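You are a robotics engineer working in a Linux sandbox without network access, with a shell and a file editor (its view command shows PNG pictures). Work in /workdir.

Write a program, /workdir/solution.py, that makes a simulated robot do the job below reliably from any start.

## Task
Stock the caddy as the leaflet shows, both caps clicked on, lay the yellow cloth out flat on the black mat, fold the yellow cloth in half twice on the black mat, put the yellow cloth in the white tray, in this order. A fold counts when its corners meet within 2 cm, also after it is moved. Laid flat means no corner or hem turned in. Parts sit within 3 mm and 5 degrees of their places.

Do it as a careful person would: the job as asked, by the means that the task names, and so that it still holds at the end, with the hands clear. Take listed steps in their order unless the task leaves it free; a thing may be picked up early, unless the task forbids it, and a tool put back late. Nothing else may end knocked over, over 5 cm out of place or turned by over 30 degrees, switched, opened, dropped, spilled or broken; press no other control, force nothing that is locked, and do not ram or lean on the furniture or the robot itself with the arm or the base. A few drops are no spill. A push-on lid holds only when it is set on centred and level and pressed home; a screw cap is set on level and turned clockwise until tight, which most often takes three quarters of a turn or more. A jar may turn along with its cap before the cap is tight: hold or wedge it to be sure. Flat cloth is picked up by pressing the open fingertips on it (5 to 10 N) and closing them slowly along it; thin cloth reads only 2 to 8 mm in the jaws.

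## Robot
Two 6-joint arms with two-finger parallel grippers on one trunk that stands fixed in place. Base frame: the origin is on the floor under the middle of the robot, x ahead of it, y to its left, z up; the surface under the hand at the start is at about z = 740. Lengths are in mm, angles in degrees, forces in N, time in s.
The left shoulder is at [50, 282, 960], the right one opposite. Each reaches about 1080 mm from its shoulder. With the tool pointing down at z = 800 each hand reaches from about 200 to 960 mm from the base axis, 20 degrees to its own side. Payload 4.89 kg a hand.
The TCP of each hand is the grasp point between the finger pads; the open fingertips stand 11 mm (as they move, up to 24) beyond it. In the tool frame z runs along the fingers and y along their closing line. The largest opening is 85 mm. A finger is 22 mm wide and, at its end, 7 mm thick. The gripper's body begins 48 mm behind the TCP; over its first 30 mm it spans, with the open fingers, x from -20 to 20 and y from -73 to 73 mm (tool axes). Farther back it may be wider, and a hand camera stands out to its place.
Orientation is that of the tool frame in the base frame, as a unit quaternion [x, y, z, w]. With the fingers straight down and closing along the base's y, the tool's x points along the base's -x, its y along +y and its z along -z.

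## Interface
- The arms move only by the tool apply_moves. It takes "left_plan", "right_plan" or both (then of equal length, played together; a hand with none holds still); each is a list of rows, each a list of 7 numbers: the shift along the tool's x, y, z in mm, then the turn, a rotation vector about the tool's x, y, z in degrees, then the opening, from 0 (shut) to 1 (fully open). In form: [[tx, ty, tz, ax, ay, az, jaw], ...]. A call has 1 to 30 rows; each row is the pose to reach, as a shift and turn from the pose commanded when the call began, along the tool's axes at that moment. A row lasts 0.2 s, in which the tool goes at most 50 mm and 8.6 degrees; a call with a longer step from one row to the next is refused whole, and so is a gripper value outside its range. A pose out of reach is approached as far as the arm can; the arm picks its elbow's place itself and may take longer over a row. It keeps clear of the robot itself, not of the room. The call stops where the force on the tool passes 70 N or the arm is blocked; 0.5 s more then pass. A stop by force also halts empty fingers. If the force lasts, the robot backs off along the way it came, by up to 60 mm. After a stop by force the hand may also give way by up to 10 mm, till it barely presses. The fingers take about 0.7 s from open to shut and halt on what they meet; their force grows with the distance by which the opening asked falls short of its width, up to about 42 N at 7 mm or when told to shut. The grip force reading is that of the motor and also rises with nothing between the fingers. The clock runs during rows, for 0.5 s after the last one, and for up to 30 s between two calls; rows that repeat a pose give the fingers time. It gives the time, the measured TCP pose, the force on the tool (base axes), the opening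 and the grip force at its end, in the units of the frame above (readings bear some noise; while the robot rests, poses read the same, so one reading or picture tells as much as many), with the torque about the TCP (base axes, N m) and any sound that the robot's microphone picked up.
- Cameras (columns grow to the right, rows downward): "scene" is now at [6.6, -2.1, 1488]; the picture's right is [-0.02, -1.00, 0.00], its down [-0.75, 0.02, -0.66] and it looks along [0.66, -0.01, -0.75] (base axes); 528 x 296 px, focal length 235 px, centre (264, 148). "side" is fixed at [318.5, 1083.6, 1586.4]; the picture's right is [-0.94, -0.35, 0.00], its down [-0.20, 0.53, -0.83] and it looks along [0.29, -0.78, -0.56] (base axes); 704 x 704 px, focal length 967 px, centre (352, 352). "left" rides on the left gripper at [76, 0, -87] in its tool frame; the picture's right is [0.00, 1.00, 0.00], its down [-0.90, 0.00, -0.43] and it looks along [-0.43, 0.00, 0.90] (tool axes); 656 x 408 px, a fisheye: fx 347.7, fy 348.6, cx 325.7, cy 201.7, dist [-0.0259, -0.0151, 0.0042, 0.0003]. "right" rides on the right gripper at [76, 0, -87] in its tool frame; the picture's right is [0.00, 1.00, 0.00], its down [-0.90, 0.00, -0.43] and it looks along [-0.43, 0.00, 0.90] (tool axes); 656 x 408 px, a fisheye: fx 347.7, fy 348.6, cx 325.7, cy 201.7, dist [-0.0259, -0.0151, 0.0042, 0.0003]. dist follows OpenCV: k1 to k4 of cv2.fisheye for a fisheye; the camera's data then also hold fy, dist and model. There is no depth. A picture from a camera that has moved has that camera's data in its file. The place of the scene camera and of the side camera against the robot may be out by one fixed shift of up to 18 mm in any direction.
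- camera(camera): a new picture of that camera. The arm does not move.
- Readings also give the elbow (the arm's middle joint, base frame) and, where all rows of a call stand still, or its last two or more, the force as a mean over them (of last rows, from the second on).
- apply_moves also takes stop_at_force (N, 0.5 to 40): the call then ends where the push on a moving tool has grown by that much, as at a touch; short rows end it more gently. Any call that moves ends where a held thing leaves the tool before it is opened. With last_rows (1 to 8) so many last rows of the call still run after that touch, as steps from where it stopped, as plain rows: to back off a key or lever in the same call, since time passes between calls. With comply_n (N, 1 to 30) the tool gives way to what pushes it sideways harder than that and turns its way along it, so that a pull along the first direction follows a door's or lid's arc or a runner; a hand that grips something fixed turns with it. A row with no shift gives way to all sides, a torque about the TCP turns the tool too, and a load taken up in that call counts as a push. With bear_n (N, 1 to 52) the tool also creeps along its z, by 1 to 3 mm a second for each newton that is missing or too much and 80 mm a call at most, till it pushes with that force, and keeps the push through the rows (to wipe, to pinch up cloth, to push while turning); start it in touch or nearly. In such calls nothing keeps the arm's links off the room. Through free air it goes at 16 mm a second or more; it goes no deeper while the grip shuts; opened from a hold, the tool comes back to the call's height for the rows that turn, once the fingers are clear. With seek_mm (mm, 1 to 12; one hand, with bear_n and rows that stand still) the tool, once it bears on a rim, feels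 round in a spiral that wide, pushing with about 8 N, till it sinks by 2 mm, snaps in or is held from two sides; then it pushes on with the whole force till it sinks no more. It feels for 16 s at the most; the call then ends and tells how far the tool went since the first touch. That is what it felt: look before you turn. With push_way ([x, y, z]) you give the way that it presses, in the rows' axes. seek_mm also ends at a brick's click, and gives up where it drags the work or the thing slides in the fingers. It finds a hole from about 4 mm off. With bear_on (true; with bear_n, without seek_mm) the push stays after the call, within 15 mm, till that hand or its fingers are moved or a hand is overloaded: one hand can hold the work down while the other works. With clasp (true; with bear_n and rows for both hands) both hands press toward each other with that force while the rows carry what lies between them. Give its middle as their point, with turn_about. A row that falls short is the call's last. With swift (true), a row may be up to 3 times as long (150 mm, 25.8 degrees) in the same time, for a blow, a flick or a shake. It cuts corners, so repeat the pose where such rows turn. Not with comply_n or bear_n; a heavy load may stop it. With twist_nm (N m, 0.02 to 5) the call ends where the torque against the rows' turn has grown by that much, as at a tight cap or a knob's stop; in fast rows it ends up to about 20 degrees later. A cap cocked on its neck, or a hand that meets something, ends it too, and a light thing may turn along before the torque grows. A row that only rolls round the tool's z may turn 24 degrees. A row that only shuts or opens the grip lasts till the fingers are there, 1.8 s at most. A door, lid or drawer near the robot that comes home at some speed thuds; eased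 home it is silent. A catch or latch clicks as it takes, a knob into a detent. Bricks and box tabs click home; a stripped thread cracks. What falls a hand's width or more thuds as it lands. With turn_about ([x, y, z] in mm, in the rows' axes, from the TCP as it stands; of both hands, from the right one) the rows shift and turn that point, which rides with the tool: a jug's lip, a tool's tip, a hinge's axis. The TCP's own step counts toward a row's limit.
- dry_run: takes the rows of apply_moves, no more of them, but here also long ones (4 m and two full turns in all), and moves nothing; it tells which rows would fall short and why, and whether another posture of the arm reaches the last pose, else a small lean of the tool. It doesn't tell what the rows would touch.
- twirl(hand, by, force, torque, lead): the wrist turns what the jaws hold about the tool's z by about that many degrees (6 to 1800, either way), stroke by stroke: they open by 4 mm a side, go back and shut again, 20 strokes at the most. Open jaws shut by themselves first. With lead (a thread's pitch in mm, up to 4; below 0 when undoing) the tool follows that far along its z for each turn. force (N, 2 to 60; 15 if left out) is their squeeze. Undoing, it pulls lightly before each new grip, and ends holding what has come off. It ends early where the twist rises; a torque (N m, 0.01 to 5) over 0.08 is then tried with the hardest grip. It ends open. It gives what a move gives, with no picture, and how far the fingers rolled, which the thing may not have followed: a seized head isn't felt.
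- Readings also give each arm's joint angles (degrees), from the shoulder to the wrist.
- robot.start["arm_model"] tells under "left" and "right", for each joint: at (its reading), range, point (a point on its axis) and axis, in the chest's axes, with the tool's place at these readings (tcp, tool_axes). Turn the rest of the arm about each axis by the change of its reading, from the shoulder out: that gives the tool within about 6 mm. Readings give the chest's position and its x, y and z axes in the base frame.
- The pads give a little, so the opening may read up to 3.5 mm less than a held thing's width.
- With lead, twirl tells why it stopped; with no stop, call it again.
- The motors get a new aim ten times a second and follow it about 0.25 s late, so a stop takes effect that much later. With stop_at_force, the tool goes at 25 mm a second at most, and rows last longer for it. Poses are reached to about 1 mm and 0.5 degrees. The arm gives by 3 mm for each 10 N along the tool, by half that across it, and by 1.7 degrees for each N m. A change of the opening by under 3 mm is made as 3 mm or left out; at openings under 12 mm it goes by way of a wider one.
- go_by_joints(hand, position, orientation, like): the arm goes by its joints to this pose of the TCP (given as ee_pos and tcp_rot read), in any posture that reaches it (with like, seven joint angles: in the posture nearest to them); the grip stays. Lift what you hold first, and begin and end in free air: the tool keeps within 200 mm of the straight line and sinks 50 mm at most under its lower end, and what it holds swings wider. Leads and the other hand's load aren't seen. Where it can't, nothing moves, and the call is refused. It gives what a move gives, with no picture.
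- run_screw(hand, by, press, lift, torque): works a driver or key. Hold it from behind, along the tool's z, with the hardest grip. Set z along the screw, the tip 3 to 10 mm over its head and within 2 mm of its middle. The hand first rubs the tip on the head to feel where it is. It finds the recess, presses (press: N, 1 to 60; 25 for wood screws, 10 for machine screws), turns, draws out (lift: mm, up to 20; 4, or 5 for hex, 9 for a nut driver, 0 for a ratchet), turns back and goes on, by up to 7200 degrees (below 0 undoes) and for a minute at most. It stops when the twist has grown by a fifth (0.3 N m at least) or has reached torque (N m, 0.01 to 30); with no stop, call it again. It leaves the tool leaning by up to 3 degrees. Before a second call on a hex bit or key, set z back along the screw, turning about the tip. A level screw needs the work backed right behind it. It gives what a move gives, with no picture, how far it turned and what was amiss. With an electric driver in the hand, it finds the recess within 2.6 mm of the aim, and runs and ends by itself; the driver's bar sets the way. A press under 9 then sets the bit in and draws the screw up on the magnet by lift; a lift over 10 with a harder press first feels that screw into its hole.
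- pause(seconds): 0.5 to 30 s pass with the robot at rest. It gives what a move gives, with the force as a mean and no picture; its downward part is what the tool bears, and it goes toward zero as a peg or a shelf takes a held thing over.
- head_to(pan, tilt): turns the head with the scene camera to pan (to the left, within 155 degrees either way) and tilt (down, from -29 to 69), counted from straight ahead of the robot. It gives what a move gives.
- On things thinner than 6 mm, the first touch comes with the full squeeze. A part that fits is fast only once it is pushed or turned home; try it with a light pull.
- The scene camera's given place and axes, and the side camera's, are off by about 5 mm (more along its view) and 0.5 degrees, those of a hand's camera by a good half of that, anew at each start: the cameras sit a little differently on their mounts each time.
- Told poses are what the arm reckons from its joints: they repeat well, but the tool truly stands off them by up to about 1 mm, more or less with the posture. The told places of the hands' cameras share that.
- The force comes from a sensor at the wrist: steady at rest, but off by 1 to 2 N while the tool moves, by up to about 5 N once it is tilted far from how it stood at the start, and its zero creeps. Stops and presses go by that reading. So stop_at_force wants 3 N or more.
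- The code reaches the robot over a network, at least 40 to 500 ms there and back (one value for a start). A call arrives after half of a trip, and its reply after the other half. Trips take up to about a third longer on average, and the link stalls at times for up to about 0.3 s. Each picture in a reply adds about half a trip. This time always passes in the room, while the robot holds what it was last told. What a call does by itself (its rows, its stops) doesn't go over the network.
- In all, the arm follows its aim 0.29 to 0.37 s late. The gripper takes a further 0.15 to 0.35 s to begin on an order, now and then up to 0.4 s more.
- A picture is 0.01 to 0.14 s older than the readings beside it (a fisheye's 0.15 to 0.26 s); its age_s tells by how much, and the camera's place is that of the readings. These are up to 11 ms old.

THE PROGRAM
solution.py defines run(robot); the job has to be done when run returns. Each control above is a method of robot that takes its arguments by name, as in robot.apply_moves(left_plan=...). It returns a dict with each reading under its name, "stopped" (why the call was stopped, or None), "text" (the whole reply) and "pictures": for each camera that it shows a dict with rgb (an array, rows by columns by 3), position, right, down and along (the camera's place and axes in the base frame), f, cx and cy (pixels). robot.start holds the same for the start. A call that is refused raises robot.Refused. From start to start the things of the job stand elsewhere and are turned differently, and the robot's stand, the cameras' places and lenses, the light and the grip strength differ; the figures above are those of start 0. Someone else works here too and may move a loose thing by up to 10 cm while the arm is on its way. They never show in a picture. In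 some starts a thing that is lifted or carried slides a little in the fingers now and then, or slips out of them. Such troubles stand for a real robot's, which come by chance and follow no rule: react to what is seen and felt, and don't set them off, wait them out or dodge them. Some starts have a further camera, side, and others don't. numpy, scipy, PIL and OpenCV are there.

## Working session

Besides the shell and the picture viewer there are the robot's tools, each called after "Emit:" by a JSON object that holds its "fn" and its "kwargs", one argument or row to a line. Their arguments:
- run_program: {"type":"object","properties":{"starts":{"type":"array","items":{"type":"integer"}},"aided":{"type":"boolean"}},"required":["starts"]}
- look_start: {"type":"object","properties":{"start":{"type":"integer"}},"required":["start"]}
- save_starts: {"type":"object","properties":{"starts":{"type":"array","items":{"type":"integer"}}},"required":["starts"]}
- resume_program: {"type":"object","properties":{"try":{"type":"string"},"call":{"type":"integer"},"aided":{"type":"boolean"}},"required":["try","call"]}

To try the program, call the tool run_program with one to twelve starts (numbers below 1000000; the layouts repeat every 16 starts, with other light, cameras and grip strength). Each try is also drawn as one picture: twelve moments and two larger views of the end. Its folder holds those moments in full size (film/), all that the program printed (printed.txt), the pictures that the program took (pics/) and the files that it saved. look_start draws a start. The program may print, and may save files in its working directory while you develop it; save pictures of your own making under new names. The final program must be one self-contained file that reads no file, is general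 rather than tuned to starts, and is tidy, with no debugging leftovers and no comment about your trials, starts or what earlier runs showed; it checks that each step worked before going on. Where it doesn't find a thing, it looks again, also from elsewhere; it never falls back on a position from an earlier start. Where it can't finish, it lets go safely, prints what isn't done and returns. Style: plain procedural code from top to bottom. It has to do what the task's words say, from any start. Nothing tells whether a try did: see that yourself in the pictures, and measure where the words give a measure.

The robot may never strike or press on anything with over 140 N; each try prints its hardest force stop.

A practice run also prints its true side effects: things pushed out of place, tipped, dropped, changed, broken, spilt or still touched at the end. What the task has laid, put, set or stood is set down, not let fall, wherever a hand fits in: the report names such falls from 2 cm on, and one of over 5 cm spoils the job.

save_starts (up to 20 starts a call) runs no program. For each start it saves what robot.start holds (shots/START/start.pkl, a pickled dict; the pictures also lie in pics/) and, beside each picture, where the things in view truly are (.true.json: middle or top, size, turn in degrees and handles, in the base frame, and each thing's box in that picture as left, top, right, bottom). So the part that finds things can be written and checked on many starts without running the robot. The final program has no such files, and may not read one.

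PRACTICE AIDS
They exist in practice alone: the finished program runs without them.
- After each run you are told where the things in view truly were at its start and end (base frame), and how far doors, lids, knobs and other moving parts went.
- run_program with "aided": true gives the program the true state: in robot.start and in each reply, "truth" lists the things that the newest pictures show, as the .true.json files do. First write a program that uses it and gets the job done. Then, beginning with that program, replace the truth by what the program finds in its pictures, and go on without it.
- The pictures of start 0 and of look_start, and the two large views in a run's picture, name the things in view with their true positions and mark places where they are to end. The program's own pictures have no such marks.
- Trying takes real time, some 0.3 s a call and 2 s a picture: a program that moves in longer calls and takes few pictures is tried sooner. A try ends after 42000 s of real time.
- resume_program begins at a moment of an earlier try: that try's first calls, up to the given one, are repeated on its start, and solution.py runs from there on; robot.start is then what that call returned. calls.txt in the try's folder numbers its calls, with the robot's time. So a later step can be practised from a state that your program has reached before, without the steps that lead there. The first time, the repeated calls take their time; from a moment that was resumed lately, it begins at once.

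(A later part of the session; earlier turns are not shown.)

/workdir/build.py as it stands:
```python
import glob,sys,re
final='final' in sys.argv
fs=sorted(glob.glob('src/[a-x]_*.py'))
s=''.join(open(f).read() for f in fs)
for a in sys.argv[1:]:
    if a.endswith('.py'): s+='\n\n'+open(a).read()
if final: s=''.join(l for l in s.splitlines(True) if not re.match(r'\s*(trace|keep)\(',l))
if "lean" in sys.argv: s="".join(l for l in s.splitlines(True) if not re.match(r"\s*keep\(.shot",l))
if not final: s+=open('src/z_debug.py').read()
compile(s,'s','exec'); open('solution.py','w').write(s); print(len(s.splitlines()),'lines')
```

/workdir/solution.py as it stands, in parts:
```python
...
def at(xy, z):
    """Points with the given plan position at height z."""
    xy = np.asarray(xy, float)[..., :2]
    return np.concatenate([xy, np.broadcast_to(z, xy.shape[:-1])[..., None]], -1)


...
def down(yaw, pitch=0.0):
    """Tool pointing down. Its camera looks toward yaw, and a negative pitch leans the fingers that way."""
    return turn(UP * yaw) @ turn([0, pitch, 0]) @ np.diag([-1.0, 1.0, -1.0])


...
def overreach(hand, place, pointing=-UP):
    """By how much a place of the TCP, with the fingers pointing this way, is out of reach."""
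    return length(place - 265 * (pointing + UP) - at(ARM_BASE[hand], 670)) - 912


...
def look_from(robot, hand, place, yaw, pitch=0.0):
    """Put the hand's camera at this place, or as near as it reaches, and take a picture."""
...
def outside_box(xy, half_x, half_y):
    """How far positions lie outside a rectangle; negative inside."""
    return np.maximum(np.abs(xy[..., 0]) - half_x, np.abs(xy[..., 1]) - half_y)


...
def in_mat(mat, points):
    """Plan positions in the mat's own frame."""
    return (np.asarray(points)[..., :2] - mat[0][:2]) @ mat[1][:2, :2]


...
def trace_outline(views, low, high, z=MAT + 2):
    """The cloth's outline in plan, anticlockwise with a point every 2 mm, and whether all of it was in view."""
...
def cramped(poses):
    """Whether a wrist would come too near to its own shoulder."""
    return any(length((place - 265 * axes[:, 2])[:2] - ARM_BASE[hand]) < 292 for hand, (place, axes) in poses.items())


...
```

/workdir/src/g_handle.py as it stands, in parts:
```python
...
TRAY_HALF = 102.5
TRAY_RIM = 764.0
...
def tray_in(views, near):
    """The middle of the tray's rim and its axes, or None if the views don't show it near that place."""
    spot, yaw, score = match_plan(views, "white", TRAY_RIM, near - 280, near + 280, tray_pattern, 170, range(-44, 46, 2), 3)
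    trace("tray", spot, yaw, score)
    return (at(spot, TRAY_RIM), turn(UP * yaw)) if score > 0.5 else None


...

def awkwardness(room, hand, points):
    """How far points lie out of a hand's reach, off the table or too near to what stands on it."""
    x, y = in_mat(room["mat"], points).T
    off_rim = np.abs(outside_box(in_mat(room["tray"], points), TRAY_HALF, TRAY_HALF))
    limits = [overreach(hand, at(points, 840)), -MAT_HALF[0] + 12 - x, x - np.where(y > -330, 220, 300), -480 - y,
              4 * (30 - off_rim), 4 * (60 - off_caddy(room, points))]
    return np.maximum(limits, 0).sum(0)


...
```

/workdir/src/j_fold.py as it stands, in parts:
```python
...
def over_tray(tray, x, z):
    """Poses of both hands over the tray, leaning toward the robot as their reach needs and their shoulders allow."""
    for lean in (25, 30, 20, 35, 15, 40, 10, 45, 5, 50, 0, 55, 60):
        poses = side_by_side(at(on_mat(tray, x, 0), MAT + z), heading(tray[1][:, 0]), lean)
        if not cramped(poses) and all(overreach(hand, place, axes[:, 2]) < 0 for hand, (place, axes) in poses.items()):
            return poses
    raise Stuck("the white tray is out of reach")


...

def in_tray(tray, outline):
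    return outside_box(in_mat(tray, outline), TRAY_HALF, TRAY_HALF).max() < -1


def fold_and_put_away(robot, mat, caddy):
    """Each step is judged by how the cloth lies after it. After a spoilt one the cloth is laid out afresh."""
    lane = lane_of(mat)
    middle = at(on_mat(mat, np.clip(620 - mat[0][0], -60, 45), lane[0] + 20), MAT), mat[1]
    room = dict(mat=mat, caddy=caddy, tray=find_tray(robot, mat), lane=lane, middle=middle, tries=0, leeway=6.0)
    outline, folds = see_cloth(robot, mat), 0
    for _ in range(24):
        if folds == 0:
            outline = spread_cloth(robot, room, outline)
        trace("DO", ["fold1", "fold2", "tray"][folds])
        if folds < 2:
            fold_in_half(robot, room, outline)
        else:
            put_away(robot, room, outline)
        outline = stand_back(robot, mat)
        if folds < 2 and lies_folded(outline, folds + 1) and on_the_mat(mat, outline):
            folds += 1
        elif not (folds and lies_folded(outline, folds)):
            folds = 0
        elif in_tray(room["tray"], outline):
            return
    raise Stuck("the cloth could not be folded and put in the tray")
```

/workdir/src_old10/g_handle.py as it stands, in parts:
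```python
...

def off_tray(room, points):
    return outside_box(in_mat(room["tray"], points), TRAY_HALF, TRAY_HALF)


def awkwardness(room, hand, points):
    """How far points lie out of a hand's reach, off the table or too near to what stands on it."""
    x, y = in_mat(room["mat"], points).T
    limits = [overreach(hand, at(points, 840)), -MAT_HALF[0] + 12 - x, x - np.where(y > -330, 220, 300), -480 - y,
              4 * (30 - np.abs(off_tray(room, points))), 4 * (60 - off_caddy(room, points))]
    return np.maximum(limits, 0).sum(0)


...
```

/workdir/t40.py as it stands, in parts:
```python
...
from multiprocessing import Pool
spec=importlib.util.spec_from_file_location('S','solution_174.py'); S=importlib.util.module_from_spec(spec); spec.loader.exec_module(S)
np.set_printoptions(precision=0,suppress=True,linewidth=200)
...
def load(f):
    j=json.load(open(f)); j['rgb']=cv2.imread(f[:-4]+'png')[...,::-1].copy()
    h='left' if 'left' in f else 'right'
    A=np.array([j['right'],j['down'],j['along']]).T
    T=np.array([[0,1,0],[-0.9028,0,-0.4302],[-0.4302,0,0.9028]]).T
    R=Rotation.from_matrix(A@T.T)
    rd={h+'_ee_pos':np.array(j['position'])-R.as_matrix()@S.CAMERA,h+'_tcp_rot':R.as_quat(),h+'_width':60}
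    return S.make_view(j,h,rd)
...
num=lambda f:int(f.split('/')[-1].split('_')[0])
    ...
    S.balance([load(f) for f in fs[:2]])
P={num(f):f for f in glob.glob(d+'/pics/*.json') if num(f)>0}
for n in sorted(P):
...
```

View /workdir/v/t42.png

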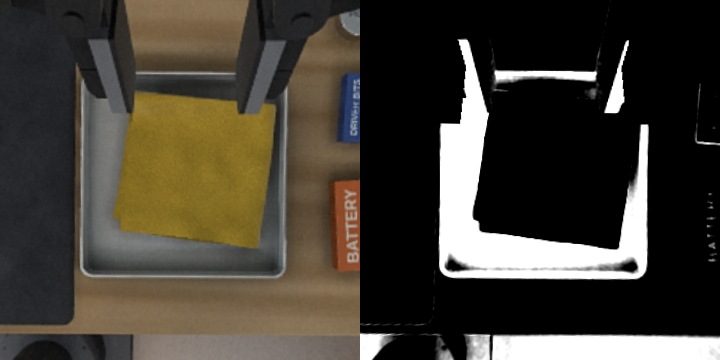

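```bash
cd /workdir && python3 - <<'EOF'
import re
p='src/j_fold.py'; s=open(p).read()
old='''def in_tray(tray, outline):
    return outside_box(in_mat(tray, outline), TRAY_HALF, TRAY_HALF).max() < -1
'''
new='''def in_tray(robot, room):
    """Whether the cloth lies within the tray's rim, as seen from straight above."""
    spot = room["tray"][0][:2]
    views = [look_from(robot, "right", at(spot, 1140), 0, 14)]
    room["tray"] = tray_in(views, spot) or room["tray"]
    outline, _ = trace_outline(views, spot - 250, spot + 250, TRAY_RIM - 8)
    return outline is not None and off_tray(room, outline).max() < -1
'''
assert old in s; s=s.replace(old,new)
old='''        elif in_tray(room["tray"], outline):
            return
'''
new='''        elif off_tray(room, outline).min() < 0:
            if in_tray(robot, room):
                return
            folds = 0
'''
assert old in s; s=s.replace(old,new); open(p,'w').write(s)
p='src/g_handle.py'; s=open(p).read()
old='''def awkwardness(room, hand, points):'''
new='''def off_tray(room, points):
    return outside_box(in_mat(room["tray"], points), TRAY_HALF, TRAY_HALF)


def awkwardness(room, hand, points):'''
s=s.replace('np.abs(outside_box(in_mat(room["tray"], points), TRAY_HALF, TRAY_HALF))','np.abs(off_tray(room, points))')
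assert old in s; s=s.replace(old,new); open(p,'w').write(s)
EOF
python3 build.py final && diff solution_174.py solution.py; grep -c "off_tray" solution.py; python3 -m pyflakes solution.py 2>&1 | head
cat > t43.py <<'EOF'
exec(open('t40.py').read().replace('solution_174.py','solution.py').split("P={num")[0])
P={num(f):f for f in glob.glob(d+'/pics/*.json') if num(f)>0}
for n in (444,484):
  for off in (0,60):
    S.look_from=lambda *a: load(P[n])
    room=dict(tray=(np.array([528.+off,-377,764]),np.eye(3)))
    print(n,off,S.in_tray(None,room),room['tray'][0])
import pickle
for f in sorted(glob.glob('shots/*/pics/*scene.true.json'),key=lambda f:int(f.split('/')[1]))[:16]:
    T=json.load(open(f)); T=T if isinstance(T,list) else T.get('things',T)
    t=[x for x in T if x['name']=='white tray']
    if not t: print(f,'no tray'); continue
    c=np.array(t[0].get('centre') or t[0].get('top'),float)[:2]
    axes=S.down(0,14); place=S.at(c,1140)-axes@S.CAMERA
    print(f.split('/')[1],c,'overreach %.0f'%S.overreach('right',place,axes[:,2]),'cramped',S.cramped({'right':(place,axes)}),end=' | ')
EOF
python3 t43.py
```

```text
1850 lines
1110a1111,1114
> def off_tray(room, points):
>     return outside_box(in_mat(room["tray"], points), TRAY_HALF, TRAY_HALF)
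> 
> 
1114c1118
<     off_rim = np.abs(outside_box(in_mat(room["tray"], points), TRAY_HALF, TRAY_HALF))
---
>     off_rim = np.abs(off_tray(room, points))
1779,1780c1783,1789
< def in_tray(tray, outline):
<     return outside_box(in_mat(tray, outline), TRAY_HALF, TRAY_HALF).max() < -1
---
> def in_tray(robot, room):
>     """Whether the cloth lies within the tray's rim, as seen from straight above."""
>     spot = room["tray"][0][:2]
>     views = [look_from(robot, "right", at(spot, 1140), 0, 14)]
>     room["tray"] = tray_in(views, spot) or room["tray"]
>     outline, _ = trace_outline(views, spot - 250, spot + 250, TRAY_RIM - 8)
>     return outline is not None and off_tray(room, outline).max() < -1
1801,1802c1810,1813
<         elif in_tray(room["tray"], outline):
<             return
---
>         elif off_tray(room, outline).min() < 0:
>             if in_tray(robot, room):
>                 return
>             folds = 0
4
python3.13: No module named pyflakes
444 0 False [ 533. -381.  764.]
444 60 False [ 533. -381.  764.]
484 0 True [ 533. -381.  764.]
484 60 True [ 533. -381.  764.]
0 [ 604. -384.] overreach -159 cramped False | 1 [ 649. -404.] overreach -120 cramped False | 2 [ 523. -361.] overreach -227 cramped False | 3 [ 658. -336.] overreach -108 cramped False | 4 [ 540. -329.] overreach -209 cramped False | 5 [ 607. -252.] overreach -139 cramped False | 6 [ 445. -357.] overreach -292 cramped False | 7 [ 626. -402.] overreach -140 cramped False | 8 [ 563. -265.] overreach -179 cramped False | 9 [ 498. -454.] overreach -250 cramped False | 10 [ 597. -354.] overreach -163 cramped False | 11 [ 624. -281.] overreach -130 cramped False | 12 [ 568. -315.] overreach -184 cramped False | 13 [ 530. -380.] overreach -223 cramped False | 14 [ 562. -410.] overreach -196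 cramped False | 15 [ 567. -291.] overreach -181 cramped False | 
```

```bash
cd /workdir && cp solution.py solution_176.py && cp -r src src_old15 && df -h /workdir | tail -1
```

```text
/dev/vda        252G   14G   69G  17% /
```

Emit:
{"fn": "run_program", "kwargs": {
  "starts": [1048,1049,1050,1051,1052,1053,1054,1055,1056,1057,1058,1059]
}}

```text
start 1048: the program ran to its end; ended at 755 s after 364 calls; force stops 0; side effects: none; picture: runs/176_start1048/film.png
truly, at the start (base frame, mm): cleaning caddy middle [664.0, 370.0, 758.0], turned -174.0 degrees; screen spray middle [504.0, 373.0, 792.0], turned -68.0 degrees; dusting brush middle [439.0, 490.0, 787.0], turned -144.0 degrees; swab tube middle [437.0, 438.0, 773.0], turned 3.0 degrees; spray cap middle [390.0, 396.0, 754.0], turned 176.0 degrees; swab tube top middle [688.0, 497.0, 750.0], turned -33.0 degrees; yellow cloth middle [835.0, -194.0, 763.0], its own corners [[826.0, -210.0, 741.0], [935.0, -186.0, 741.0], [865.0, -205.0, 800.0], [724.0, -207.0, 741.0]], 22% lying open; black mat top [595.0, 105.0, 742.0], turned -84.0 degrees; white tray top [563.0, -265.0, 744.0], turned -84.0 degrees; white tray middle [563.0, -265.0, 752.0], turned -84.0 degrees; bit packet middle [650.0, -437.0, 748.0], turned 2.0 degrees; pick tin middle [745.0, -428.0, 748.0], turned -84.0 degrees; battery packet middle [531.0, -449.0, 748.0], turned 9.0 degrees; teal kit box inner wall middle [638.0, -563.0, 741.0], turned to -0.0 degrees (shut 90.0, open 0.0); teal kit box wall top middle [641.0, -592.0, 741.0], turned to -0.0 degrees (shut 90.0, open 0.0)
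truly, at the end (base frame, mm): cleaning caddy middle [664.0, 370.0, 758.0], turned -174.0 degrees; screen spray middle [712.0, 377.0, 799.0], turned -68.0 degrees; dusting brush middle [663.0, 371.0, 794.0], turned 156.0 degrees; swab tube middle [618.0, 366.0, 781.0], turned 3.0 degrees; spray cap middle [712.0, 380.0, 842.0], turned 174.0 degrees; swab tube top middle [618.0, 368.0, 814.0], turned -38.0 degrees; yellow cloth middle [570.0, -269.0, 749.0], its own corners [[495.0, -206.0, 745.0], [496.0, -206.0, 748.0], [494.0, -202.0, 750.0], [495.0, -206.0, 751.0]], 26% lying open; black mat top [595.0, 105.0, 742.0], turned -84.0 degrees; white tray top [563.0, -265.0, 744.0], turned -84.0 degrees; battery packet middle [531.0, -449.0, 748.0], turned 9.0 degrees; bit packet middle [650.0, -437.0, 748.0], turned 2.0 degrees; teal kit box right front ear middle [517.0, -634.0, 741.0], turned to -0.0 degrees (shut 90.0, open 0.0); white tray middle [563.0, -265.0, 752.0], turned -84.0 degrees; teal kit box inner wall middle [638.0, -563.0, 741.0], turned to -0.0 degrees (shut 90.0, open 0.0); teal kit box wall top middle [641.0, -592.0, 741.0], turned to -0.0 degrees (shut 90.0, open 0.0); teal kit box front wall middle [644.0, -621.0, 741.0], turned to -0.0 degrees (shut 90.0, open 0.0)
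truly, parts that move: teal kit box inner wall turns from 90 (shut) to 0 (open) degrees: -0 at the start, -0 to -0 on the way, -0 at the end; teal kit box wall top turns from 90 (shut) to 0 (open) degrees: -0 at the start, -0 to -0 on the way, -0 at the end; teal kit box right front ear turns from 90 (shut) to 0 (open) degrees: -0 at the start, -0 to -0 on the way, -0 at the end; teal kit box front wall turns from 90 (shut) to 0 (open) degrees: -0 at the start, -0 to -0 on the way, -0 at the end; teal kit box left front ear turns from 90 (shut) to 0 (open) degrees: -0 at the start, -0 to -0 on the way, -0 at the end
Done.

start 1049: the program ran to its end; ended at 1871 s after 814 calls; force stops 0; side effects: none; picture: runs/176_start1049/film.png
truly, at the start (base frame, mm): cleaning caddy middle [606.0, 279.0, 756.0], turned -42.0 degrees; screen spray middle [373.0, 344.0, 792.0], turned 1.0 degrees; dusting brush middle [487.0, 252.0, 787.0], turned 44.0 degrees; swab tube middle [698.0, 179.0, 773.0], turned 6.0 degrees; spray cap middle [400.0, 204.0, 754.0], turned -92.0 degrees; swab tube top middle [405.0, 256.0, 750.0], turned -113.0 degrees; yellow cloth middle [755.0, -367.0, 760.0], its own corners [[737.0, -380.0, 741.0], [836.0, -323.0, 742.0], [739.0, -434.0, 755.0], [671.0, -440.0, 743.0]], 19% lying open; black mat top [556.0, -87.0, 742.0], turned -88.0 degrees; white tray top [498.0, -454.0, 744.0], turned -88.0 degrees; white tray middle [498.0, -454.0, 752.0], turned -88.0 degrees; bit packet middle [573.0, -631.0, 748.0], turned -2.0 degrees; pick tin middle [668.0, -628.0, 748.0], turned -88.0 degrees; battery packet middle [453.0, -635.0, 748.0], turned 5.0 degrees; teal kit box inner wall middle [552.0, -756.0, 741.0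], turned to -0.0 degrees (shut 90.0, open 0.0)
truly, at the end (base frame, mm): cleaning caddy middle [606.0, 279.0, 756.0], turned -42.0 degrees; screen spray middle [572.0, 310.0, 797.0], turned 1.0 degrees; dusting brush middle [608.0, 277.0, 793.0], turned 49.0 degrees; swab tube middle [642.0, 247.0, 779.0], turned 4.0 degrees; spray cap middle [572.0, 310.0, 840.0], turned -62.0 degrees; swab tube top middle [642.0, 247.0, 813.0], turned -116.0 degrees; yellow cloth middle [503.0, -459.0, 750.0], its own corners [[438.0, -387.0, 746.0], [437.0, -386.0, 753.0], [436.0, -382.0, 751.0], [439.0, -390.0, 750.0]], 26% lying open; black mat top [556.0, -87.0, 742.0], turned -88.0 degrees; white tray top [498.0, -454.0, 744.0], turned -88.0 degrees; white tray middle [498.0, -454.0, 752.0], turned -88.0 degrees; battery packet middle [453.0, -635.0, 748.0], turned 5.0 degrees; bit packet middle [573.0, -631.0, 748.0], turned -2.0 degrees; pick tin middle [668.0, -628.0, 748.0], turned -88.0 degrees; teal kit box inner wall middle [552.0, -756.0, 741.0], turned to -0.0 degrees (shut 90.0, open 0.0); teal kit box wall top middle [553.0, -785.0, 741.0], turned to -0.0 degrees (shut 90.0, open 0.0)
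truly, parts that move: teal kit box inner wall turns from 90 (shut) to 0 (open) degrees: -0 at the start, -0 to -0 on the way, -0 at the end; teal kit box wall top turns from 90 (shut) to 0 (open) degrees: -0 at the start, -0 to -0 on the way, -0 at the end; teal kit box left front ear turns from 90 (shut) to 0 (open) degrees: -0 at the start, -0 to -0 on the way, -0 at the end; teal kit box front wall turns from 90 (shut) to 0 (open) degrees: -0 at the start, -0 to -0 on the way, -0 at the end; teal kit box right front ear turns from 90 (shut) to 0 (open) degrees: -0 at the start, -0 to -0 on the way, -0 at the end
Done.

start 1050: the program ran to its end; ended at 868 s after 378 calls; force stops 0; side effects: none; picture: runs/176_start1050/film.png
truly, at the start (base frame, mm): cleaning caddy middle [627.0, 406.0, 756.0], turned -164.0 degrees; screen spray middle [761.0, 353.0, 792.0], turned 1.0 degrees; dusting brush middle [484.0, 330.0, 787.0], turned -70.0 degrees; swab tube middle [700.0, 296.0, 773.0], turned 176.0 degrees; spray cap middle [567.0, 301.0, 754.0], turned 152.0 degrees; swab tube top middle [476.0, 413.0, 750.0], turned 157.0 degrees; yellow cloth middle [932.0, -305.0, 765.0], its own corners [[919.0, -321.0, 742.0], [1030.0, -302.0, 742.0], [907.0, -366.0, 741.0], [839.0, -339.0, 741.0]], 19% lying open; black mat top [652.0, 14.0, 742.0], turned -88.0 degrees; white tray top [597.0, -354.0, 744.0], turned -88.0 degrees; white tray middle [597.0, -354.0, 752.0], turned -88.0 degrees; bit packet middle [675.0, -531.0, 748.0], turned -2.0 degrees; pick tin middle [770.0, -527.0, 748.0], turned -88.0 degrees; battery packet middle [555.0, -536.0, 748.0], turned 5.0 degrees
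truly, at the end (base frame, mm): cleaning caddy middle [627.0, 405.0, 756.0], turned -164.0 degrees; screen spray middle [672.0, 418.0, 797.0], turned 1.0 degrees; dusting brush middle [625.0, 405.0, 792.0], turned -70.0 degrees; swab tube middle [582.0, 392.0, 779.0], turned 176.0 degrees; spray cap middle [672.0, 418.0, 840.0], turned 131.0 degrees; swab tube top middle [582.0, 392.0, 813.0], turned 157.0 degrees; yellow cloth middle [606.0, -360.0, 749.0], its own corners [[538.0, -290.0, 745.0], [540.0, -287.0, 751.0], [541.0, -283.0, 753.0], [538.0, -290.0, 754.0]], 27% lying open; black mat top [652.0, 14.0, 742.0], turned -88.0 degrees; white tray top [597.0, -354.0, 744.0], turned -88.0 degrees; battery packet middle [555.0, -536.0, 748.0], turned 5.0 degrees; white tray middle [597.0, -354.0, 752.0], turned -88.0 degrees; bit packet middle [675.0, -531.0, 748.0], turned -2.0 degrees; teal kit box right front ear middle [530.0, -719.0, 741.0], turned to -0.0 degrees (shut 90.0, open 0.0); teal kit box inner wall middle [655.0, -656.0, 741.0], turned to -0.0 degrees (shut 90.0, open 0.0); teal kit box wall top middle [656.0, -684.0, 741.0], turned to -0.0 degrees (shut 90.0, open 0.0); pick tin middle [770.0, -527.0, 748.0], turned -88.0 degrees
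truly, parts that move: teal kit box right front ear turns from 90 (shut) to 0 (open) degrees: -0 at the start, -0 to -0 on the way, -0 at the end; teal kit box inner wall turns from 90 (shut) to 0 (open) degrees: -0 at the start, -0 to -0 on the way, -0 at the end; teal kit box wall top turns from 90 (shut) to 0 (open) degrees: -0 at the start, -0 to -0 on the way, -0 at the end; teal kit box left front ear turns from 90 (shut) to 0 (open) degrees: -0 at the start, -0 to -0 on the way, -0 at the end; teal kit box front wall turns from 90 (shut) to 0 (open) degrees: -0 at the start, -0 to -0 on the way, -0 at the end
Done.

start 1051: the program ran to its end; ended at 960 s after 411 calls; force stops 0; side effects: none; picture: runs/176_start1051/film.png
truly, at the start (base frame, mm): cleaning caddy middle [624.0, 347.0, 758.0], turned -39.0 degrees; screen spray middle [757.0, 410.0, 792.0], turned 102.0 degrees; dusting brush middle [837.0, 482.0, 787.0], turned 87.0 degrees; swab tube middle [496.0, 387.0, 773.0], turned -35.0 degrees; spray cap middle [579.0, 457.0, 754.0], turned 111.0 degrees; swab tube top middle [524.0, 451.0, 750.0], turned 31.0 degrees; yellow cloth middle [916.0, -341.0, 761.0], its own corners [[905.0, -341.0, 741.0], [1033.0, -357.0, 742.0], [865.0, -395.0, 768.0], [814.0, -316.0, 741.0]], 22% lying open; black mat top [692.0, 84.0, 742.0], turned -90.0 degrees; white tray top [624.0, -281.0, 744.0], turned -90.0 degrees; white tray middle [624.0, -281.0, 752.0], turned -90.0 degrees; battery packet middle [575.0, -462.0, 748.0], turned 3.0 degrees
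truly, at the end (base frame, mm): cleaning caddy middle [624.0, 347.0, 758.0], turned -39.0 degrees; screen spray middle [587.0, 378.0, 798.0], turned 100.0 degrees; dusting brush middle [625.0, 347.0, 794.0], turned 86.0 degrees; swab tube middle [660.0, 319.0, 781.0], turned -35.0 degrees; spray cap middle [587.0, 379.0, 841.0], turned -58.0 degrees; swab tube top middle [660.0, 320.0, 815.0], turned -84.0 degrees; yellow cloth middle [635.0, -288.0, 748.0], its own corners [[570.0, -215.0, 745.0], [570.0, -215.0, 750.0], [572.0, -211.0, 752.0], [569.0, -218.0, 757.0]], 26% lying open; black mat top [692.0, 84.0, 742.0], turned -90.0 degrees; white tray top [624.0, -281.0, 744.0], turned -90.0 degrees; battery packet middle [575.0, -462.0, 748.0], turned 3.0 degrees; teal kit box right front ear middle [544.0, -644.0, 741.0], turned to -0.0 degrees (shut 90.0, open 0.0); white tray middle [624.0, -281.0, 752.0], turned -90.0 degrees; bit packet middle [695.0, -461.0, 748.0], turned -4.0 degrees; teal kit box inner wall middle [671.0, -585.0, 741.0], turned to -0.0 degrees (shut 90.0, open 0.0); teal kit box wall top middle [671.0, -614.0, 741.0], turned to -0.0 degrees (shut 90.0, open 0.0); teal kit box front wall middle [672.0, -643.0, 741.0], turned to -0.0 degrees (shut 90.0, open 0.0)
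truly, parts that move: teal kit box right front ear turns from 90 (shut) to 0 (open) degrees: -0 at the start, -0 to -0 on the way, -0 at the end; teal kit box inner wall turns from 90 (shut) to 0 (open) degrees: -0 at the start, -0 to -0 on the way, -0 at the end; teal kit box wall top turns from 90 (shut) to 0 (open) degrees: -0 at the start, -0 to -0 on the way, -0 at the end; teal kit box front wall turns from 90 (shut) to 0 (open) degrees: -0 at the start, -0 to -0 on the way, -0 at the end; teal kit box left front ear turns from 90 (shut) to 0 (open) degrees: -0 at the start, -0 to -0 on the way, -0 at the end
Done.

start 1052: the program ran to its end; ended at 1518 s after 751 calls; force stops 0; side effects: none; picture: runs/176_start1052/film.png
truly, at the start (base frame, mm): cleaning caddy middle [772.0, 423.0, 756.0], turned -150.0 degrees; screen spray middle [655.0, 368.0, 792.0], turned -106.0 degrees; dusting brush middle [443.0, 408.0, 787.0], turned 29.0 degrees; swab tube middle [428.0, 331.0, 773.0], turned -173.0 degrees; spray cap middle [544.0, 409.0, 754.0], turned -91.0 degrees; swab tube top middle [552.0, 459.0, 750.0], turned 160.0 degrees; yellow cloth middle [827.0, -258.0, 762.0], its own corners [[810.0, -275.0, 741.0], [918.0, -250.0, 742.0], [744.0, -300.0, 756.0], [725.0, -297.0, 741.0]], 17% lying open; black mat top [621.0, 53.0, 742.0], turned -87.0 degrees; white tray top [568.0, -315.0, 744.0], turned -87.0 degrees; white tray middle [568.0, -315.0, 752.0], turned -87.0 degrees; battery packet middle [527.0, -497.0, 748.0], turned 6.0 degrees
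truly, at the end (base frame, mm): cleaning caddy middle [772.0, 423.0, 756.0], turned -150.0 degrees; screen spray middle [812.0, 446.0, 797.0], turned -105.0 degrees; dusting brush middle [769.0, 421.0, 793.0], turned 21.0 degrees; swab tube middle [732.0, 399.0, 779.0], turned -173.0 degrees; spray cap middle [812.0, 446.0, 840.0], turned -116.0 degrees; swab tube top middle [732.0, 399.0, 813.0], turned 162.0 degrees; yellow cloth middle [572.0, -327.0, 749.0], its own corners [[506.0, -253.0, 745.0], [503.0, -257.0, 746.0], [519.0, -242.0, 746.0], [502.0, -260.0, 754.0]], 27% lying open; black mat top [621.0, 53.0, 742.0], turned -87.0 degrees; white tray top [568.0, -315.0, 744.0], turned -87.0 degrees; battery packet middle [527.0, -497.0, 748.0], turned 6.0 degrees; white tray middle [568.0, -315.0, 752.0], turned -87.0 degrees; bit packet middle [647.0, -491.0, 748.0], turned -1.0 degrees; teal kit box right front ear middle [503.0, -680.0, 741.0], turned to -0.0 degrees (shut 90.0, open 0.0); teal kit box inner wall middle [628.0, -616.0, 741.0], turned to -0.0 degrees (shut 90.0, open 0.0); teal kit box wall top middle [629.0, -645.0, 741.0], turned to -0.0 degrees (shut 90.0, open 0.0); teal kit box front wall middle [630.0, -674.0, 741.0], turned to -0.0 degrees (shut 90.0, open 0.0)
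truly, parts that move: teal kit box right front ear turns from 90 (shut) to 0 (open) degrees: -0 at the start, -0 to -0 on the way, -0 at the end; teal kit box inner wall turns from 90 (shut) to 0 (open) degrees: -0 at the start, -0 to -0 on the way, -0 at the end; teal kit box wall top turns from 90 (shut) to 0 (open) degrees: -0 at the start, -0 to -0 on the way, -0 at the end; teal kit box front wall turns from 90 (shut) to 0 (open) degrees: -0 at the start, -0 to -0 on the way, -0 at the end; teal kit box left front ear turns from 90 (shut) to 0 (open) degrees: -0 at the start, -0 to -0 on the way, -0 at the end
Done.

start 1053: the program ran to its end; ended at 921 s after 411 calls; force stops 0; side effects: none; picture: runs/176_start1053/film.png
truly, at the start (base frame, mm): cleaning caddy middle [632.0, 345.0, 756.0], turned -159.0 degrees; screen spray middle [446.0, 381.0, 792.0], turned 48.0 degrees; dusting brush middle [457.0, 293.0, 787.0], turned -67.0 degrees; swab tube middle [377.0, 400.0, 773.0], turned -48.0 degrees; spray cap middle [508.0, 278.0, 754.0], turned -163.0 degrees; swab tube top middle [502.0, 353.0, 750.0], turned 119.0 degrees; yellow cloth middle [763.0, -336.0, 758.0], its own corners [[743.0, -331.0, 741.0], [867.0, -298.0, 742.0], [777.0, -389.0, 743.0], [666.0, -419.0, 741.0]], 25% lying open; black mat top [602.0, -15.0, 742.0], turned -90.0 degrees; white tray top [530.0, -380.0, 744.0], turned -90.0 degrees; white tray middle [530.0, -380.0, 752.0], turned -90.0 degrees; bit packet middle [598.0, -560.0, 748.0], turned -4.0 degrees; pick tin middle [693.0, -561.0, 748.0], turned -90.0 degrees; battery packet middle [478.0, -559.0, 748.0], turned 3.0 degrees
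truly, at the end (base frame, mm): cleaning caddy middle [632.0, 345.0, 756.0], turned -159.0 degrees; screen spray middle [677.0, 361.0, 797.0], turned 28.0 degrees; dusting brush middle [630.0, 344.0, 793.0], turned -62.0 degrees; swab tube middle [589.0, 328.0, 779.0], turned -46.0 degrees; spray cap middle [677.0, 361.0, 840.0], turned -166.0 degrees; swab tube top middle [589.0, 328.0, 813.0], turned 124.0 degrees; yellow cloth middle [537.0, -387.0, 748.0], its own corners [[473.0, -312.0, 745.0], [471.0, -315.0, 751.0], [477.0, -307.0, 748.0], [470.0, -316.0, 746.0]], 26% lying open; black mat top [602.0, -15.0, 742.0], turned -90.0 degrees; white tray top [530.0, -380.0, 744.0], turned -90.0 degrees; white tray middle [530.0, -380.0, 752.0], turned -90.0 degrees; battery packet middle [478.0, -559.0, 748.0], turned 3.0 degrees; bit packet middle [598.0, -560.0, 748.0], turned -4.0 degrees; teal kit box inner wall middle [573.0, -684.0, 741.0], turned to -0.0 degrees (shut 90.0, open 0.0); pick tin middle [693.0, -561.0, 748.0], turned -90.0 degrees; teal kit box right front ear middle [445.0, -741.0, 741.0], turned to -0.0 degrees (shut 90.0, open 0.0); teal kit box wall top middle [572.0, -713.0, 741.0], turned to -0.0 degrees (shut 90.0, open 0.0)
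truly, parts that move: teal kit box inner wall turns from 90 (shut) to 0 (open) degrees: -0 at the start, -0 to -0 on the way, -0 at the end; teal kit box right front ear turns from 90 (shut) to 0 (open) degrees: -0 at the start, -0 to -0 on the way, -0 at the end; teal kit box wall top turns from 90 (shut) to 0 (open) degrees: -0 at the start, -0 to -0 on the way, -0 at the end; teal kit box left front ear turns from 90 (shut) to 0 (open) degrees: -0 at the start, -0 to -0 on the way, -0 at the end; teal kit box front wall turns from 90 (shut) to 0 (open) degrees: -0 at the start, -0 to -0 on the way, -0 at the end
Done.

start 1054: the program ran to its end; ended at 1247 s after 628 calls; force stops 0; side effects: none; picture: runs/176_start1054/film.png
truly, at the start (base frame, mm): cleaning caddy middle [775.0, 217.0, 757.0], turned 93.0 degrees; screen spray middle [610.0, 330.0, 792.0], turned 144.0 degrees; dusting brush middle [677.0, 277.0, 787.0], turned -35.0 degrees; swab tube middle [703.0, 333.0, 773.0], turned -41.0 degrees; spray cap middle [567.0, 251.0, 754.0], turned 165.0 degrees; swab tube top middle [557.0, 370.0, 750.0], turned 129.0 degrees; yellow cloth middle [826.0, -423.0, 762.0], its own corners [[796.0, -440.0, 744.0], [894.0, -421.0, 742.0], [773.0, -426.0, 756.0], [731.0, -474.0, 741.0]], 23% lying open; black mat top [674.0, -55.0, 742.0], turned -97.0 degrees; white tray top [562.0, -409.0, 744.0], turned -97.0 degrees; white tray middle [562.0, -409.0, 752.0], turned -97.0 degrees; bit packet middle [610.0, -596.0, 748.0], turned -11.0 degrees; pick tin middle [705.0, -608.0, 748.0], turned -97.0 degrees; battery packet middle [491.0, -582.0, 748.0], turned -4.0 degrees
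truly, at the end (base frame, mm): cleaning caddy middle [775.0, 217.0, 757.0], turned 93.0 degrees; screen spray middle [778.0, 171.0, 800.0], turned 144.0 degrees; dusting brush middle [775.0, 220.0, 794.0], turned -37.0 degrees; swab tube middle [773.0, 264.0, 780.0], turned -40.0 degrees; spray cap middle [778.0, 172.0, 842.0], turned 168.0 degrees; swab tube top middle [773.0, 264.0, 813.0], turned 139.0 degrees; yellow cloth middle [570.0, -414.0, 748.0], its own corners [[513.0, -335.0, 749.0], [523.0, -347.0, 748.0], [511.0, -334.0, 751.0], [512.0, -337.0, 747.0]], 26% lying open; black mat top [674.0, -55.0, 742.0], turned -97.0 degrees; white tray top [562.0, -409.0, 744.0], turned -97.0 degrees; white tray middle [562.0, -409.0, 752.0], turned -97.0 degrees; battery packet middle [491.0, -582.0, 748.0], turned -4.0 degrees; bit packet middle [610.0, -596.0, 748.0], turned -11.0 degrees; teal kit box inner wall middle [571.0, -716.0, 741.0], turned to -0.0 degrees (shut 90.0, open 0.0); pick tin middle [705.0, -608.0, 748.0], turned -97.0 degrees; teal kit box right front ear middle [437.0, -760.0, 741.0], turned to -0.0 degrees (shut 90.0, open 0.0); teal kit box wall top middle [568.0, -745.0, 741.0], turned to -0.0 degrees (shut 90.0, open 0.0)
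truly, parts that move: teal kit box inner wall turns from 90 (shut) to 0 (open) degrees: -0 at the start, -0 to -0 on the way, -0 at the end; teal kit box right front ear turns from 90 (shut) to 0 (open) degrees: -0 at the start, -0 to -0 on the way, -0 at the end; teal kit box wall top turns from 90 (shut) to 0 (open) degrees: -0 at the start, -0 to -0 on the way, -0 at the end; teal kit box left front ear turns from 90 (shut) to 0 (open) degrees: -0 at the start, -0 to -0 on the way, -0 at the end; teal kit box front wall turns from 90 (shut) to 0 (open) degrees: -0 at the start, -0 to -0 on the way, -0 at the end
Done.

start 1055: the program ran to its end; ended at 745 s after 361 calls; force stops 0; side effects: none; picture: runs/176_start1055/film.png
truly, at the start (base frame, mm): cleaning caddy middle [550.0, 444.0, 756.0], turned -81.0 degrees; screen spray middle [352.0, 342.0, 792.0], turned -21.0 degrees; dusting brush middle [625.0, 437.0, 787.0], turned -32.0 degrees; swab tube middle [418.0, 347.0, 773.0], turned 76.0 degrees; spray cap middle [478.0, 422.0, 754.0], turned 66.0 degrees; swab tube top middle [388.0, 451.0, 750.0], turned -26.0 degrees; yellow cloth middle [877.0, -245.0, 762.0], its own corners [[864.0, -262.0, 742.0], [975.0, -243.0, 742.0], [850.0, -294.0, 756.0], [776.0, -287.0, 741.0]], 19% lying open; black mat top [599.0, 79.0, 742.0], turned -84.0 degrees; white tray top [567.0, -291.0, 744.0], turned -84.0 degrees; white tray middle [567.0, -291.0, 752.0], turned -84.0 degrees; bit packet middle [655.0, -463.0, 748.0], turned 2.0 degrees; battery packet middle [535.0, -475.0, 748.0], turned 9.0 degrees; leaflet middle [942.0, 180.0, 873.0], turned -82.0 degrees; pick tin middle [749.0, -453.0, 748.0], turned -84.0 degrees
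truly, at the end (base frame, mm): cleaning caddy middle [550.0, 444.0, 756.0], turned -81.0 degrees; screen spray middle [543.0, 490.0, 797.0], turned -54.0 degrees; dusting brush middle [550.0, 442.0, 793.0], turned -97.0 degrees; swab tube middle [558.0, 397.0, 779.0], turned 75.0 degrees; spray cap middle [543.0, 490.0, 840.0], turned 142.0 degrees; swab tube top middle [558.0, 397.0, 813.0], turned -26.0 degrees; yellow cloth middle [574.0, -298.0, 748.0], its own corners [[501.0, -232.0, 745.0], [501.0, -233.0, 749.0], [502.0, -227.0, 749.0], [501.0, -231.0, 751.0]], 27% lying open; black mat top [599.0, 79.0, 742.0], turned -84.0 degrees; white tray top [567.0, -291.0, 744.0], turned -84.0 degrees; battery packet middle [535.0, -475.0, 748.0], turned 9.0 degrees; white tray middle [567.0, -291.0, 752.0], turned -84.0 degrees; bit packet middle [655.0, -463.0, 748.0], turned 2.0 degrees; teal kit box right front ear middle [521.0, -660.0, 741.0], turned to -0.0 degrees (shut 90.0, open 0.0); teal kit box inner wall middle [642.0, -589.0, 741.0], turned to -0.0 degrees (shut 90.0, open 0.0); teal kit box wall top middle [645.0, -617.0, 741.0], turned to -0.0 degrees (shut 90.0, open 0.0); teal kit box front wall middle [648.0, -647.0, 741.0], turned to -0.0 degrees (shut 90.0, open 0.0)
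truly, parts that move: teal kit box right front ear turns from 90 (shut) to 0 (open) degrees: -0 at the start, -0 to -0 on the way, -0 at the end; teal kit box inner wall turns from 90 (shut) to 0 (open) degrees: -0 at the start, -0 to -0 on the way, -0 at the end; teal kit box wall top turns from 90 (shut) to 0 (open) degrees: -0 at the start, -0 to -0 on the way, -0 at the end; teal kit box front wall turns from 90 (shut) to 0 (open) degrees: -0 at the start, -0 to -0 on the way, -0 at the end; teal kit box left front ear turns from 90 (shut) to 0 (open) degrees: -0 at the start, -0 to -0 on the way, -0 at the end
Done.

start 1056: the program ran to its end; ended at 869 s after 356 calls; force stops 0; side effects: none; picture: runs/176_start1056/film.png
truly, at the start (base frame, mm): cleaning caddy middle [785.0, 333.0, 756.0], turned 168.0 degrees; screen spray middle [548.0, 345.0, 792.0], turned -125.0 degrees; dusting brush middle [615.0, 270.0, 787.0], turned -102.0 degrees; swab tube middle [493.0, 355.0, 773.0], turned 165.0 degrees; spray cap middle [620.0, 320.0, 754.0], turned 44.0 degrees; swab tube top middle [571.0, 399.0, 750.0], turned -161.0 degrees; yellow cloth middle [924.0, -416.0, 759.0], its own corners [[915.0, -433.0, 741.0], [1016.0, -378.0, 741.0], [949.0, -462.0, 773.0], [812.0, -466.0, 741.0]], 23% lying open; black mat top [683.0, -21.0, 742.0], turned -91.0 degrees; white tray top [604.0, -384.0, 744.0], turned -91.0 degrees; white tray middle [604.0, -384.0, 752.0], turned -91.0 degrees; battery packet middle [549.0, -563.0, 748.0], turned 2.0 degrees; bit packet middle [669.0, -566.0, 748.0], turned -5.0 degrees
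truly, at the end (base frame, mm): cleaning caddy middle [786.0, 333.0, 756.0], turned 168.0 degrees; screen spray middle [832.0, 323.0, 797.0], turned -127.0 degrees; dusting brush middle [783.0, 333.0, 793.0], turned -47.0 degrees; swab tube middle [740.0, 343.0, 779.0], turned 165.0 degrees; spray cap middle [832.0, 323.0, 840.0], turned 44.0 degrees; swab tube top middle [740.0, 343.0, 813.0], turned -160.0 degrees; yellow cloth middle [614.0, -388.0, 748.0], its own corners [[551.0, -315.0, 745.0], [551.0, -316.0, 747.0], [546.0, -312.0, 749.0], [545.0, -316.0, 751.0]], 27% lying open; black mat top [683.0, -21.0, 742.0], turned -91.0 degrees; white tray top [604.0, -384.0, 744.0], turned -91.0 degrees; battery packet middle [549.0, -563.0, 748.0], turned 2.0 degrees; white tray middle [604.0, -384.0, 752.0], turned -91.0 degrees; bit packet middle [669.0, -566.0, 748.0], turned -5.0 degrees; teal kit box right front ear middle [512.0, -744.0, 741.0], turned to -0.0 degrees (shut 90.0, open 0.0); teal kit box inner wall middle [641.0, -689.0, 741.0], turned to -0.0 degrees (shut 90.0, open 0.0); teal kit box wall top middle [641.0, -718.0, 741.0], turned to -0.0 degrees (shut 90.0, open 0.0); pick tin middle [764.0, -568.0, 748.0], turned -91.0 degrees
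truly, parts that move: teal kit box right front ear turns from 90 (shut) to 0 (open) degrees: -0 at the start, -0 to -0 on the way, -0 at the end; teal kit box inner wall turns from 90 (shut) to 0 (open) degrees: -0 at the start, -0 to -0 on the way, -0 at the end; teal kit box wall top turns from 90 (shut) to 0 (open) degrees: -0 at the start, -0 to -0 on the way, -0 at the end; teal kit box left front ear turns from 90 (shut) to 0 (open) degrees: -0 at the start, -0 to -0 on the way, -0 at the end; teal kit box front wall turns from 90 (shut) to 0 (open) degrees: -0 at the start, -0 to -0 on the way, -0 at the end
Done.

start 1057: the program ran to its end; ended at 819 s after 357 calls; force stops 0; side effects: none; picture: runs/176_start1057/film.png
truly, at the start (base frame, mm): cleaning caddy middle [785.0, 301.0, 756.0], turned 97.0 degrees; screen spray middle [609.0, 378.0, 792.0], turned -163.0 degrees; dusting brush middle [498.0, 273.0, 787.0], turned -13.0 degrees; swab tube middle [697.0, 299.0, 773.0], turned -139.0 degrees; spray cap middle [516.0, 366.0, 754.0], turned -176.0 degrees; swab tube top middle [608.0, 277.0, 750.0], turned -98.0 degrees; yellow cloth middle [972.0, -387.0, 757.0], its own corners [[955.0, -403.0, 741.0], [1066.0, -358.0, 741.0], [1033.0, -310.0, 741.0], [826.0, -426.0, 741.0]], 32% lying open; black mat top [704.0, -37.0, 742.0], turned -88.0 degrees; white tray top [649.0, -404.0, 744.0], turned -88.0 degrees; white tray middle [649.0, -404.0, 752.0], turned -88.0 degrees; battery packet middle [606.0, -586.0, 748.0], turned 5.0 degrees; bit packet middle [726.0, -581.0, 748.0], turned -2.0 degrees; pick tin middle [821.0, -578.0, 748.0], turned -88.0 degrees
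truly, at the end (base frame, mm): cleaning caddy middle [785.0, 301.0, 756.0], turned 97.0 degrees; screen spray middle [792.0, 255.0, 797.0], turned -163.0 degrees; dusting brush middle [785.0, 304.0, 793.0], turned -13.0 degrees; swab tube middle [780.0, 348.0, 779.0], turned -139.0 degrees; spray cap middle [792.0, 255.0, 840.0], turned -178.0 degrees; swab tube top middle [780.0, 348.0, 813.0], turned -97.0 degrees; yellow cloth middle [654.0, -410.0, 748.0], its own corners [[583.0, -344.0, 746.0], [585.0, -344.0, 745.0], [584.0, -344.0, 752.0], [585.0, -333.0, 748.0]], 26% lying open; black mat top [704.0, -37.0, 742.0], turned -88.0 degrees; white tray top [649.0, -404.0, 744.0], turned -88.0 degrees; white tray middle [649.0, -404.0, 752.0], turned -88.0 degrees; battery packet middle [606.0, -586.0, 748.0], turned 5.0 degrees; bit packet middle [726.0, -581.0, 748.0], turned -2.0 degrees; teal kit box right front ear middle [581.0, -770.0, 741.0], turned to -0.0 degrees (shut 90.0, open 0.0)
truly, parts that move: teal kit box right front ear turns from 90 (shut) to 0 (open) degrees: -0 at the start, -0 to -0 on the way, -0 at the end; teal kit box inner wall turns from 90 (shut) to 0 (open) degrees: -0 at the start, -0 to -0 on the way, -0 at the end; teal kit box wall top turns from 90 (shut) to 0 (open) degrees: -0 at the start, -0 to -0 on the way, -0 at the end; teal kit box left front ear turns from 90 (shut) to 0 (open) degrees: -0 at the start, -0 to -0 on the way, -0 at the end; teal kit box front wall turns from 90 (shut) to 0 (open) degrees: -0 at the start, -0 to -0 on the way, -0 at the end
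Done.

start 1058: the program ran to its end; ended at 1106 s after 451 calls; force stops 0; side effects: none; picture: runs/176_start1058/film.png
truly, at the start (base frame, mm): cleaning caddy middle [677.0, 258.0, 758.0], turned 86.0 degrees; screen spray middle [513.0, 321.0, 792.0], turned 173.0 degrees; dusting brush middle [488.0, 430.0, 787.0], turned -172.0 degrees; swab tube middle [534.0, 393.0, 773.0], turned 75.0 degrees; spray cap middle [438.0, 427.0, 754.0], turned 144.0 degrees; swab tube top middle [859.0, 337.0, 750.0], turned -33.0 degrees; yellow cloth middle [823.0, -295.0, 760.0], its own corners [[805.0, -305.0, 741.0], [910.0, -273.0, 742.0], [814.0, -351.0, 761.0], [718.0, -346.0, 741.0]], 20% lying open; black mat top [618.0, -2.0, 742.0], turned -94.0 degrees; white tray top [523.0, -361.0, 744.0], turned -94.0 degrees; white tray middle [523.0, -361.0, 752.0], turned -94.0 degrees; bit packet middle [581.0, -545.0, 748.0], turned -8.0 degrees; battery packet middle [461.0, -537.0, 748.0], turned -1.0 degrees; pick tin middle [676.0, -552.0, 748.0], turned -94.0 degrees
truly, at the end (base frame, mm): cleaning caddy middle [677.0, 258.0, 758.0], turned 86.0 degrees; screen spray middle [675.0, 213.0, 800.0], turned 174.0 degrees; dusting brush middle [677.0, 260.0, 794.0], turned 113.0 degrees; swab tube middle [681.0, 304.0, 780.0], turned 76.0 degrees; spray cap middle [675.0, 214.0, 843.0], turned 147.0 degrees; swab tube top middle [681.0, 305.0, 813.0], turned -27.0 degrees; yellow cloth middle [531.0, -364.0, 749.0], its own corners [[470.0, -285.0, 749.0], [470.0, -295.0, 763.0], [473.0, -285.0, 745.0], [473.0, -285.0, 747.0]], 26% lying open; black mat top [618.0, -2.0, 742.0], turned -94.0 degrees; white tray top [523.0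, -361.0, 744.0], turned -94.0 degrees; battery packet middle [461.0, -537.0, 748.0], turned -1.0 degrees; white tray middle [523.0, -361.0, 752.0], turned -94.0 degrees; bit packet middle [581.0, -545.0, 748.0], turned -8.0 degrees; teal kit box inner wall middle [547.0, -667.0, 741.0], turned to -0.0 degrees (shut 90.0, open 0.0); pick tin middle [676.0, -552.0, 748.0], turned -94.0 degrees; teal kit box right front ear middle [416.0, -717.0, 741.0], turned to -0.0 degrees (shut 90.0, open 0.0); teal kit box wall top middle [545.0, -696.0, 741.0], turned to -0.0 degrees (shut 90.0, open 0.0)
truly, parts that move: teal kit box inner wall turns from 90 (shut) to 0 (open) degrees: -0 at the start, -0 to -0 on the way, -0 at the end; teal kit box right front ear turns from 90 (shut) to 0 (open) degrees: -0 at the start, -0 to -0 on the way, -0 at the end; teal kit box wall top turns from 90 (shut) to 0 (open) degrees: -0 at the start, -0 to -0 on the way, -0 at the end; teal kit box left front ear turns from 90 (shut) to 0 (open) degrees: -0 at the start, -0 to -0 on the way, -0 at the end; teal kit box front wall turns from 90 (shut) to 0 (open) degrees: -0 at the start, -0 to -0 on the way, -0 at the end
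Done.

start 1059: the program ran to its end; ended at 321 s after 161 calls; force stops 0; side effects: cd top on the floor; picture: runs/176_start1059/film.png
truly, at the start (base frame, mm): cleaning caddy middle [652.0, 300.0, 757.0], turned -166.0 degrees; screen spray middle [610.0, 388.0, 792.0], turned 44.0 degrees; dusting brush middle [839.0, 375.0, 787.0], turned -45.0 degrees; swab tube middle [518.0, 348.0, 773.0], turned -36.0 degrees; spray cap middle [454.0, 295.0, 754.0], turned -43.0 degrees; swab tube top middle [647.0, 449.0, 750.0], turned 175.0 degrees; yellow cloth middle [899.0, -352.0, 759.0], its own corners [[884.0, -367.0, 741.0], [1001.0, -331.0, 742.0], [897.0, -388.0, 775.0], [792.0, -400.0, 741.0]], 21% lying open; black mat top [683.0, 35.0, 742.0], turned -83.0 degrees; white tray top [658.0, -336.0, 744.0], turned -83.0 degrees; white tray middle [658.0, -336.0, 752.0], turned -83.0 degrees; bit packet middle [749.0, -506.0, 748.0], turned 3.0 degrees; pick tin middle [843.0, -494.0, 748.0], turned -83.0 degrees; battery packet middle [630.0, -520.0, 748.0], turned 10.0 degrees; teal kit box inner wall middle [739.0, -632.0, 741.0], turned to -0.0 degrees (shut 90.0, open 0.0); teal kit box wall top middle [743.0, -660.0, 741.0], turned to -0.0 degrees (shut 90.0, open 0.0); teal kit box front wall middle [746.0, -690.0, 741.0], turned to -0.0 degrees (shut 90.0, open 0.0)
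truly, at the end (base frame, mm): cleaning caddy middle [652.0, 300.0, 757.0], turned -166.0 degrees; screen spray middle [698.0, 313.0, 799.0], turned 44.0 degrees; dusting brush middle [650.0, 301.0, 794.0], turned -46.0 degrees; swab tube middle [607.0, 290.0, 781.0], turned -36.0 degrees; spray cap middle [698.0, 314.0, 841.0], turned -43.0 degrees; swab tube top middle [470.0, 451.0, 12.0], turned -135.0 degrees; yellow cloth middle [899.0, -352.0, 759.0], its own corners [[884.0, -367.0, 741.0], [1001.0, -331.0, 742.0], [897.0, -388.0, 775.0], [792.0, -400.0, 741.0]], 21% lying open; black mat top [683.0, 35.0, 742.0], turned -83.0 degrees; white tray top [658.0, -336.0, 744.0], turned -83.0 degrees; battery packet middle [630.0, -520.0, 748.0], turned 10.0 degrees; white tray middle [658.0, -336.0, 752.0], turned -83.0 degrees; bit packet middle [749.0, -506.0, 748.0], turned 3.0 degrees; teal kit box right front ear middle [619.0, -705.0, 741.0], turned to -0.0 degrees (shut 90.0, open 0.0); teal kit box inner wall middle [739.0, -632.0, 741.0], turned to -0.0 degrees (shut 90.0, open 0.0)
truly, parts that move: teal kit box inner wall turns from 90 (shut) to 0 (open) degrees: -0 at the start, -0 to -0 on the way, -0 at the end; teal kit box wall top turns from 90 (shut) to 0 (open) degrees: -0 at the start, -0 to -0 on the way, -0 at the end; teal kit box front wall turns from 90 (shut) to 0 (open) degrees: -0 at the start, -0 to -0 on the way, -0 at the end; teal kit box right front ear turns from 90 (shut) to 0 (open) degrees: -0 at the start, -0 to -0 on the way, -0 at the end
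Stopped: the red top could not be put in its place. Not done: stocking the caddy; laying out the cloth, folding it and putting it in the tray.
```

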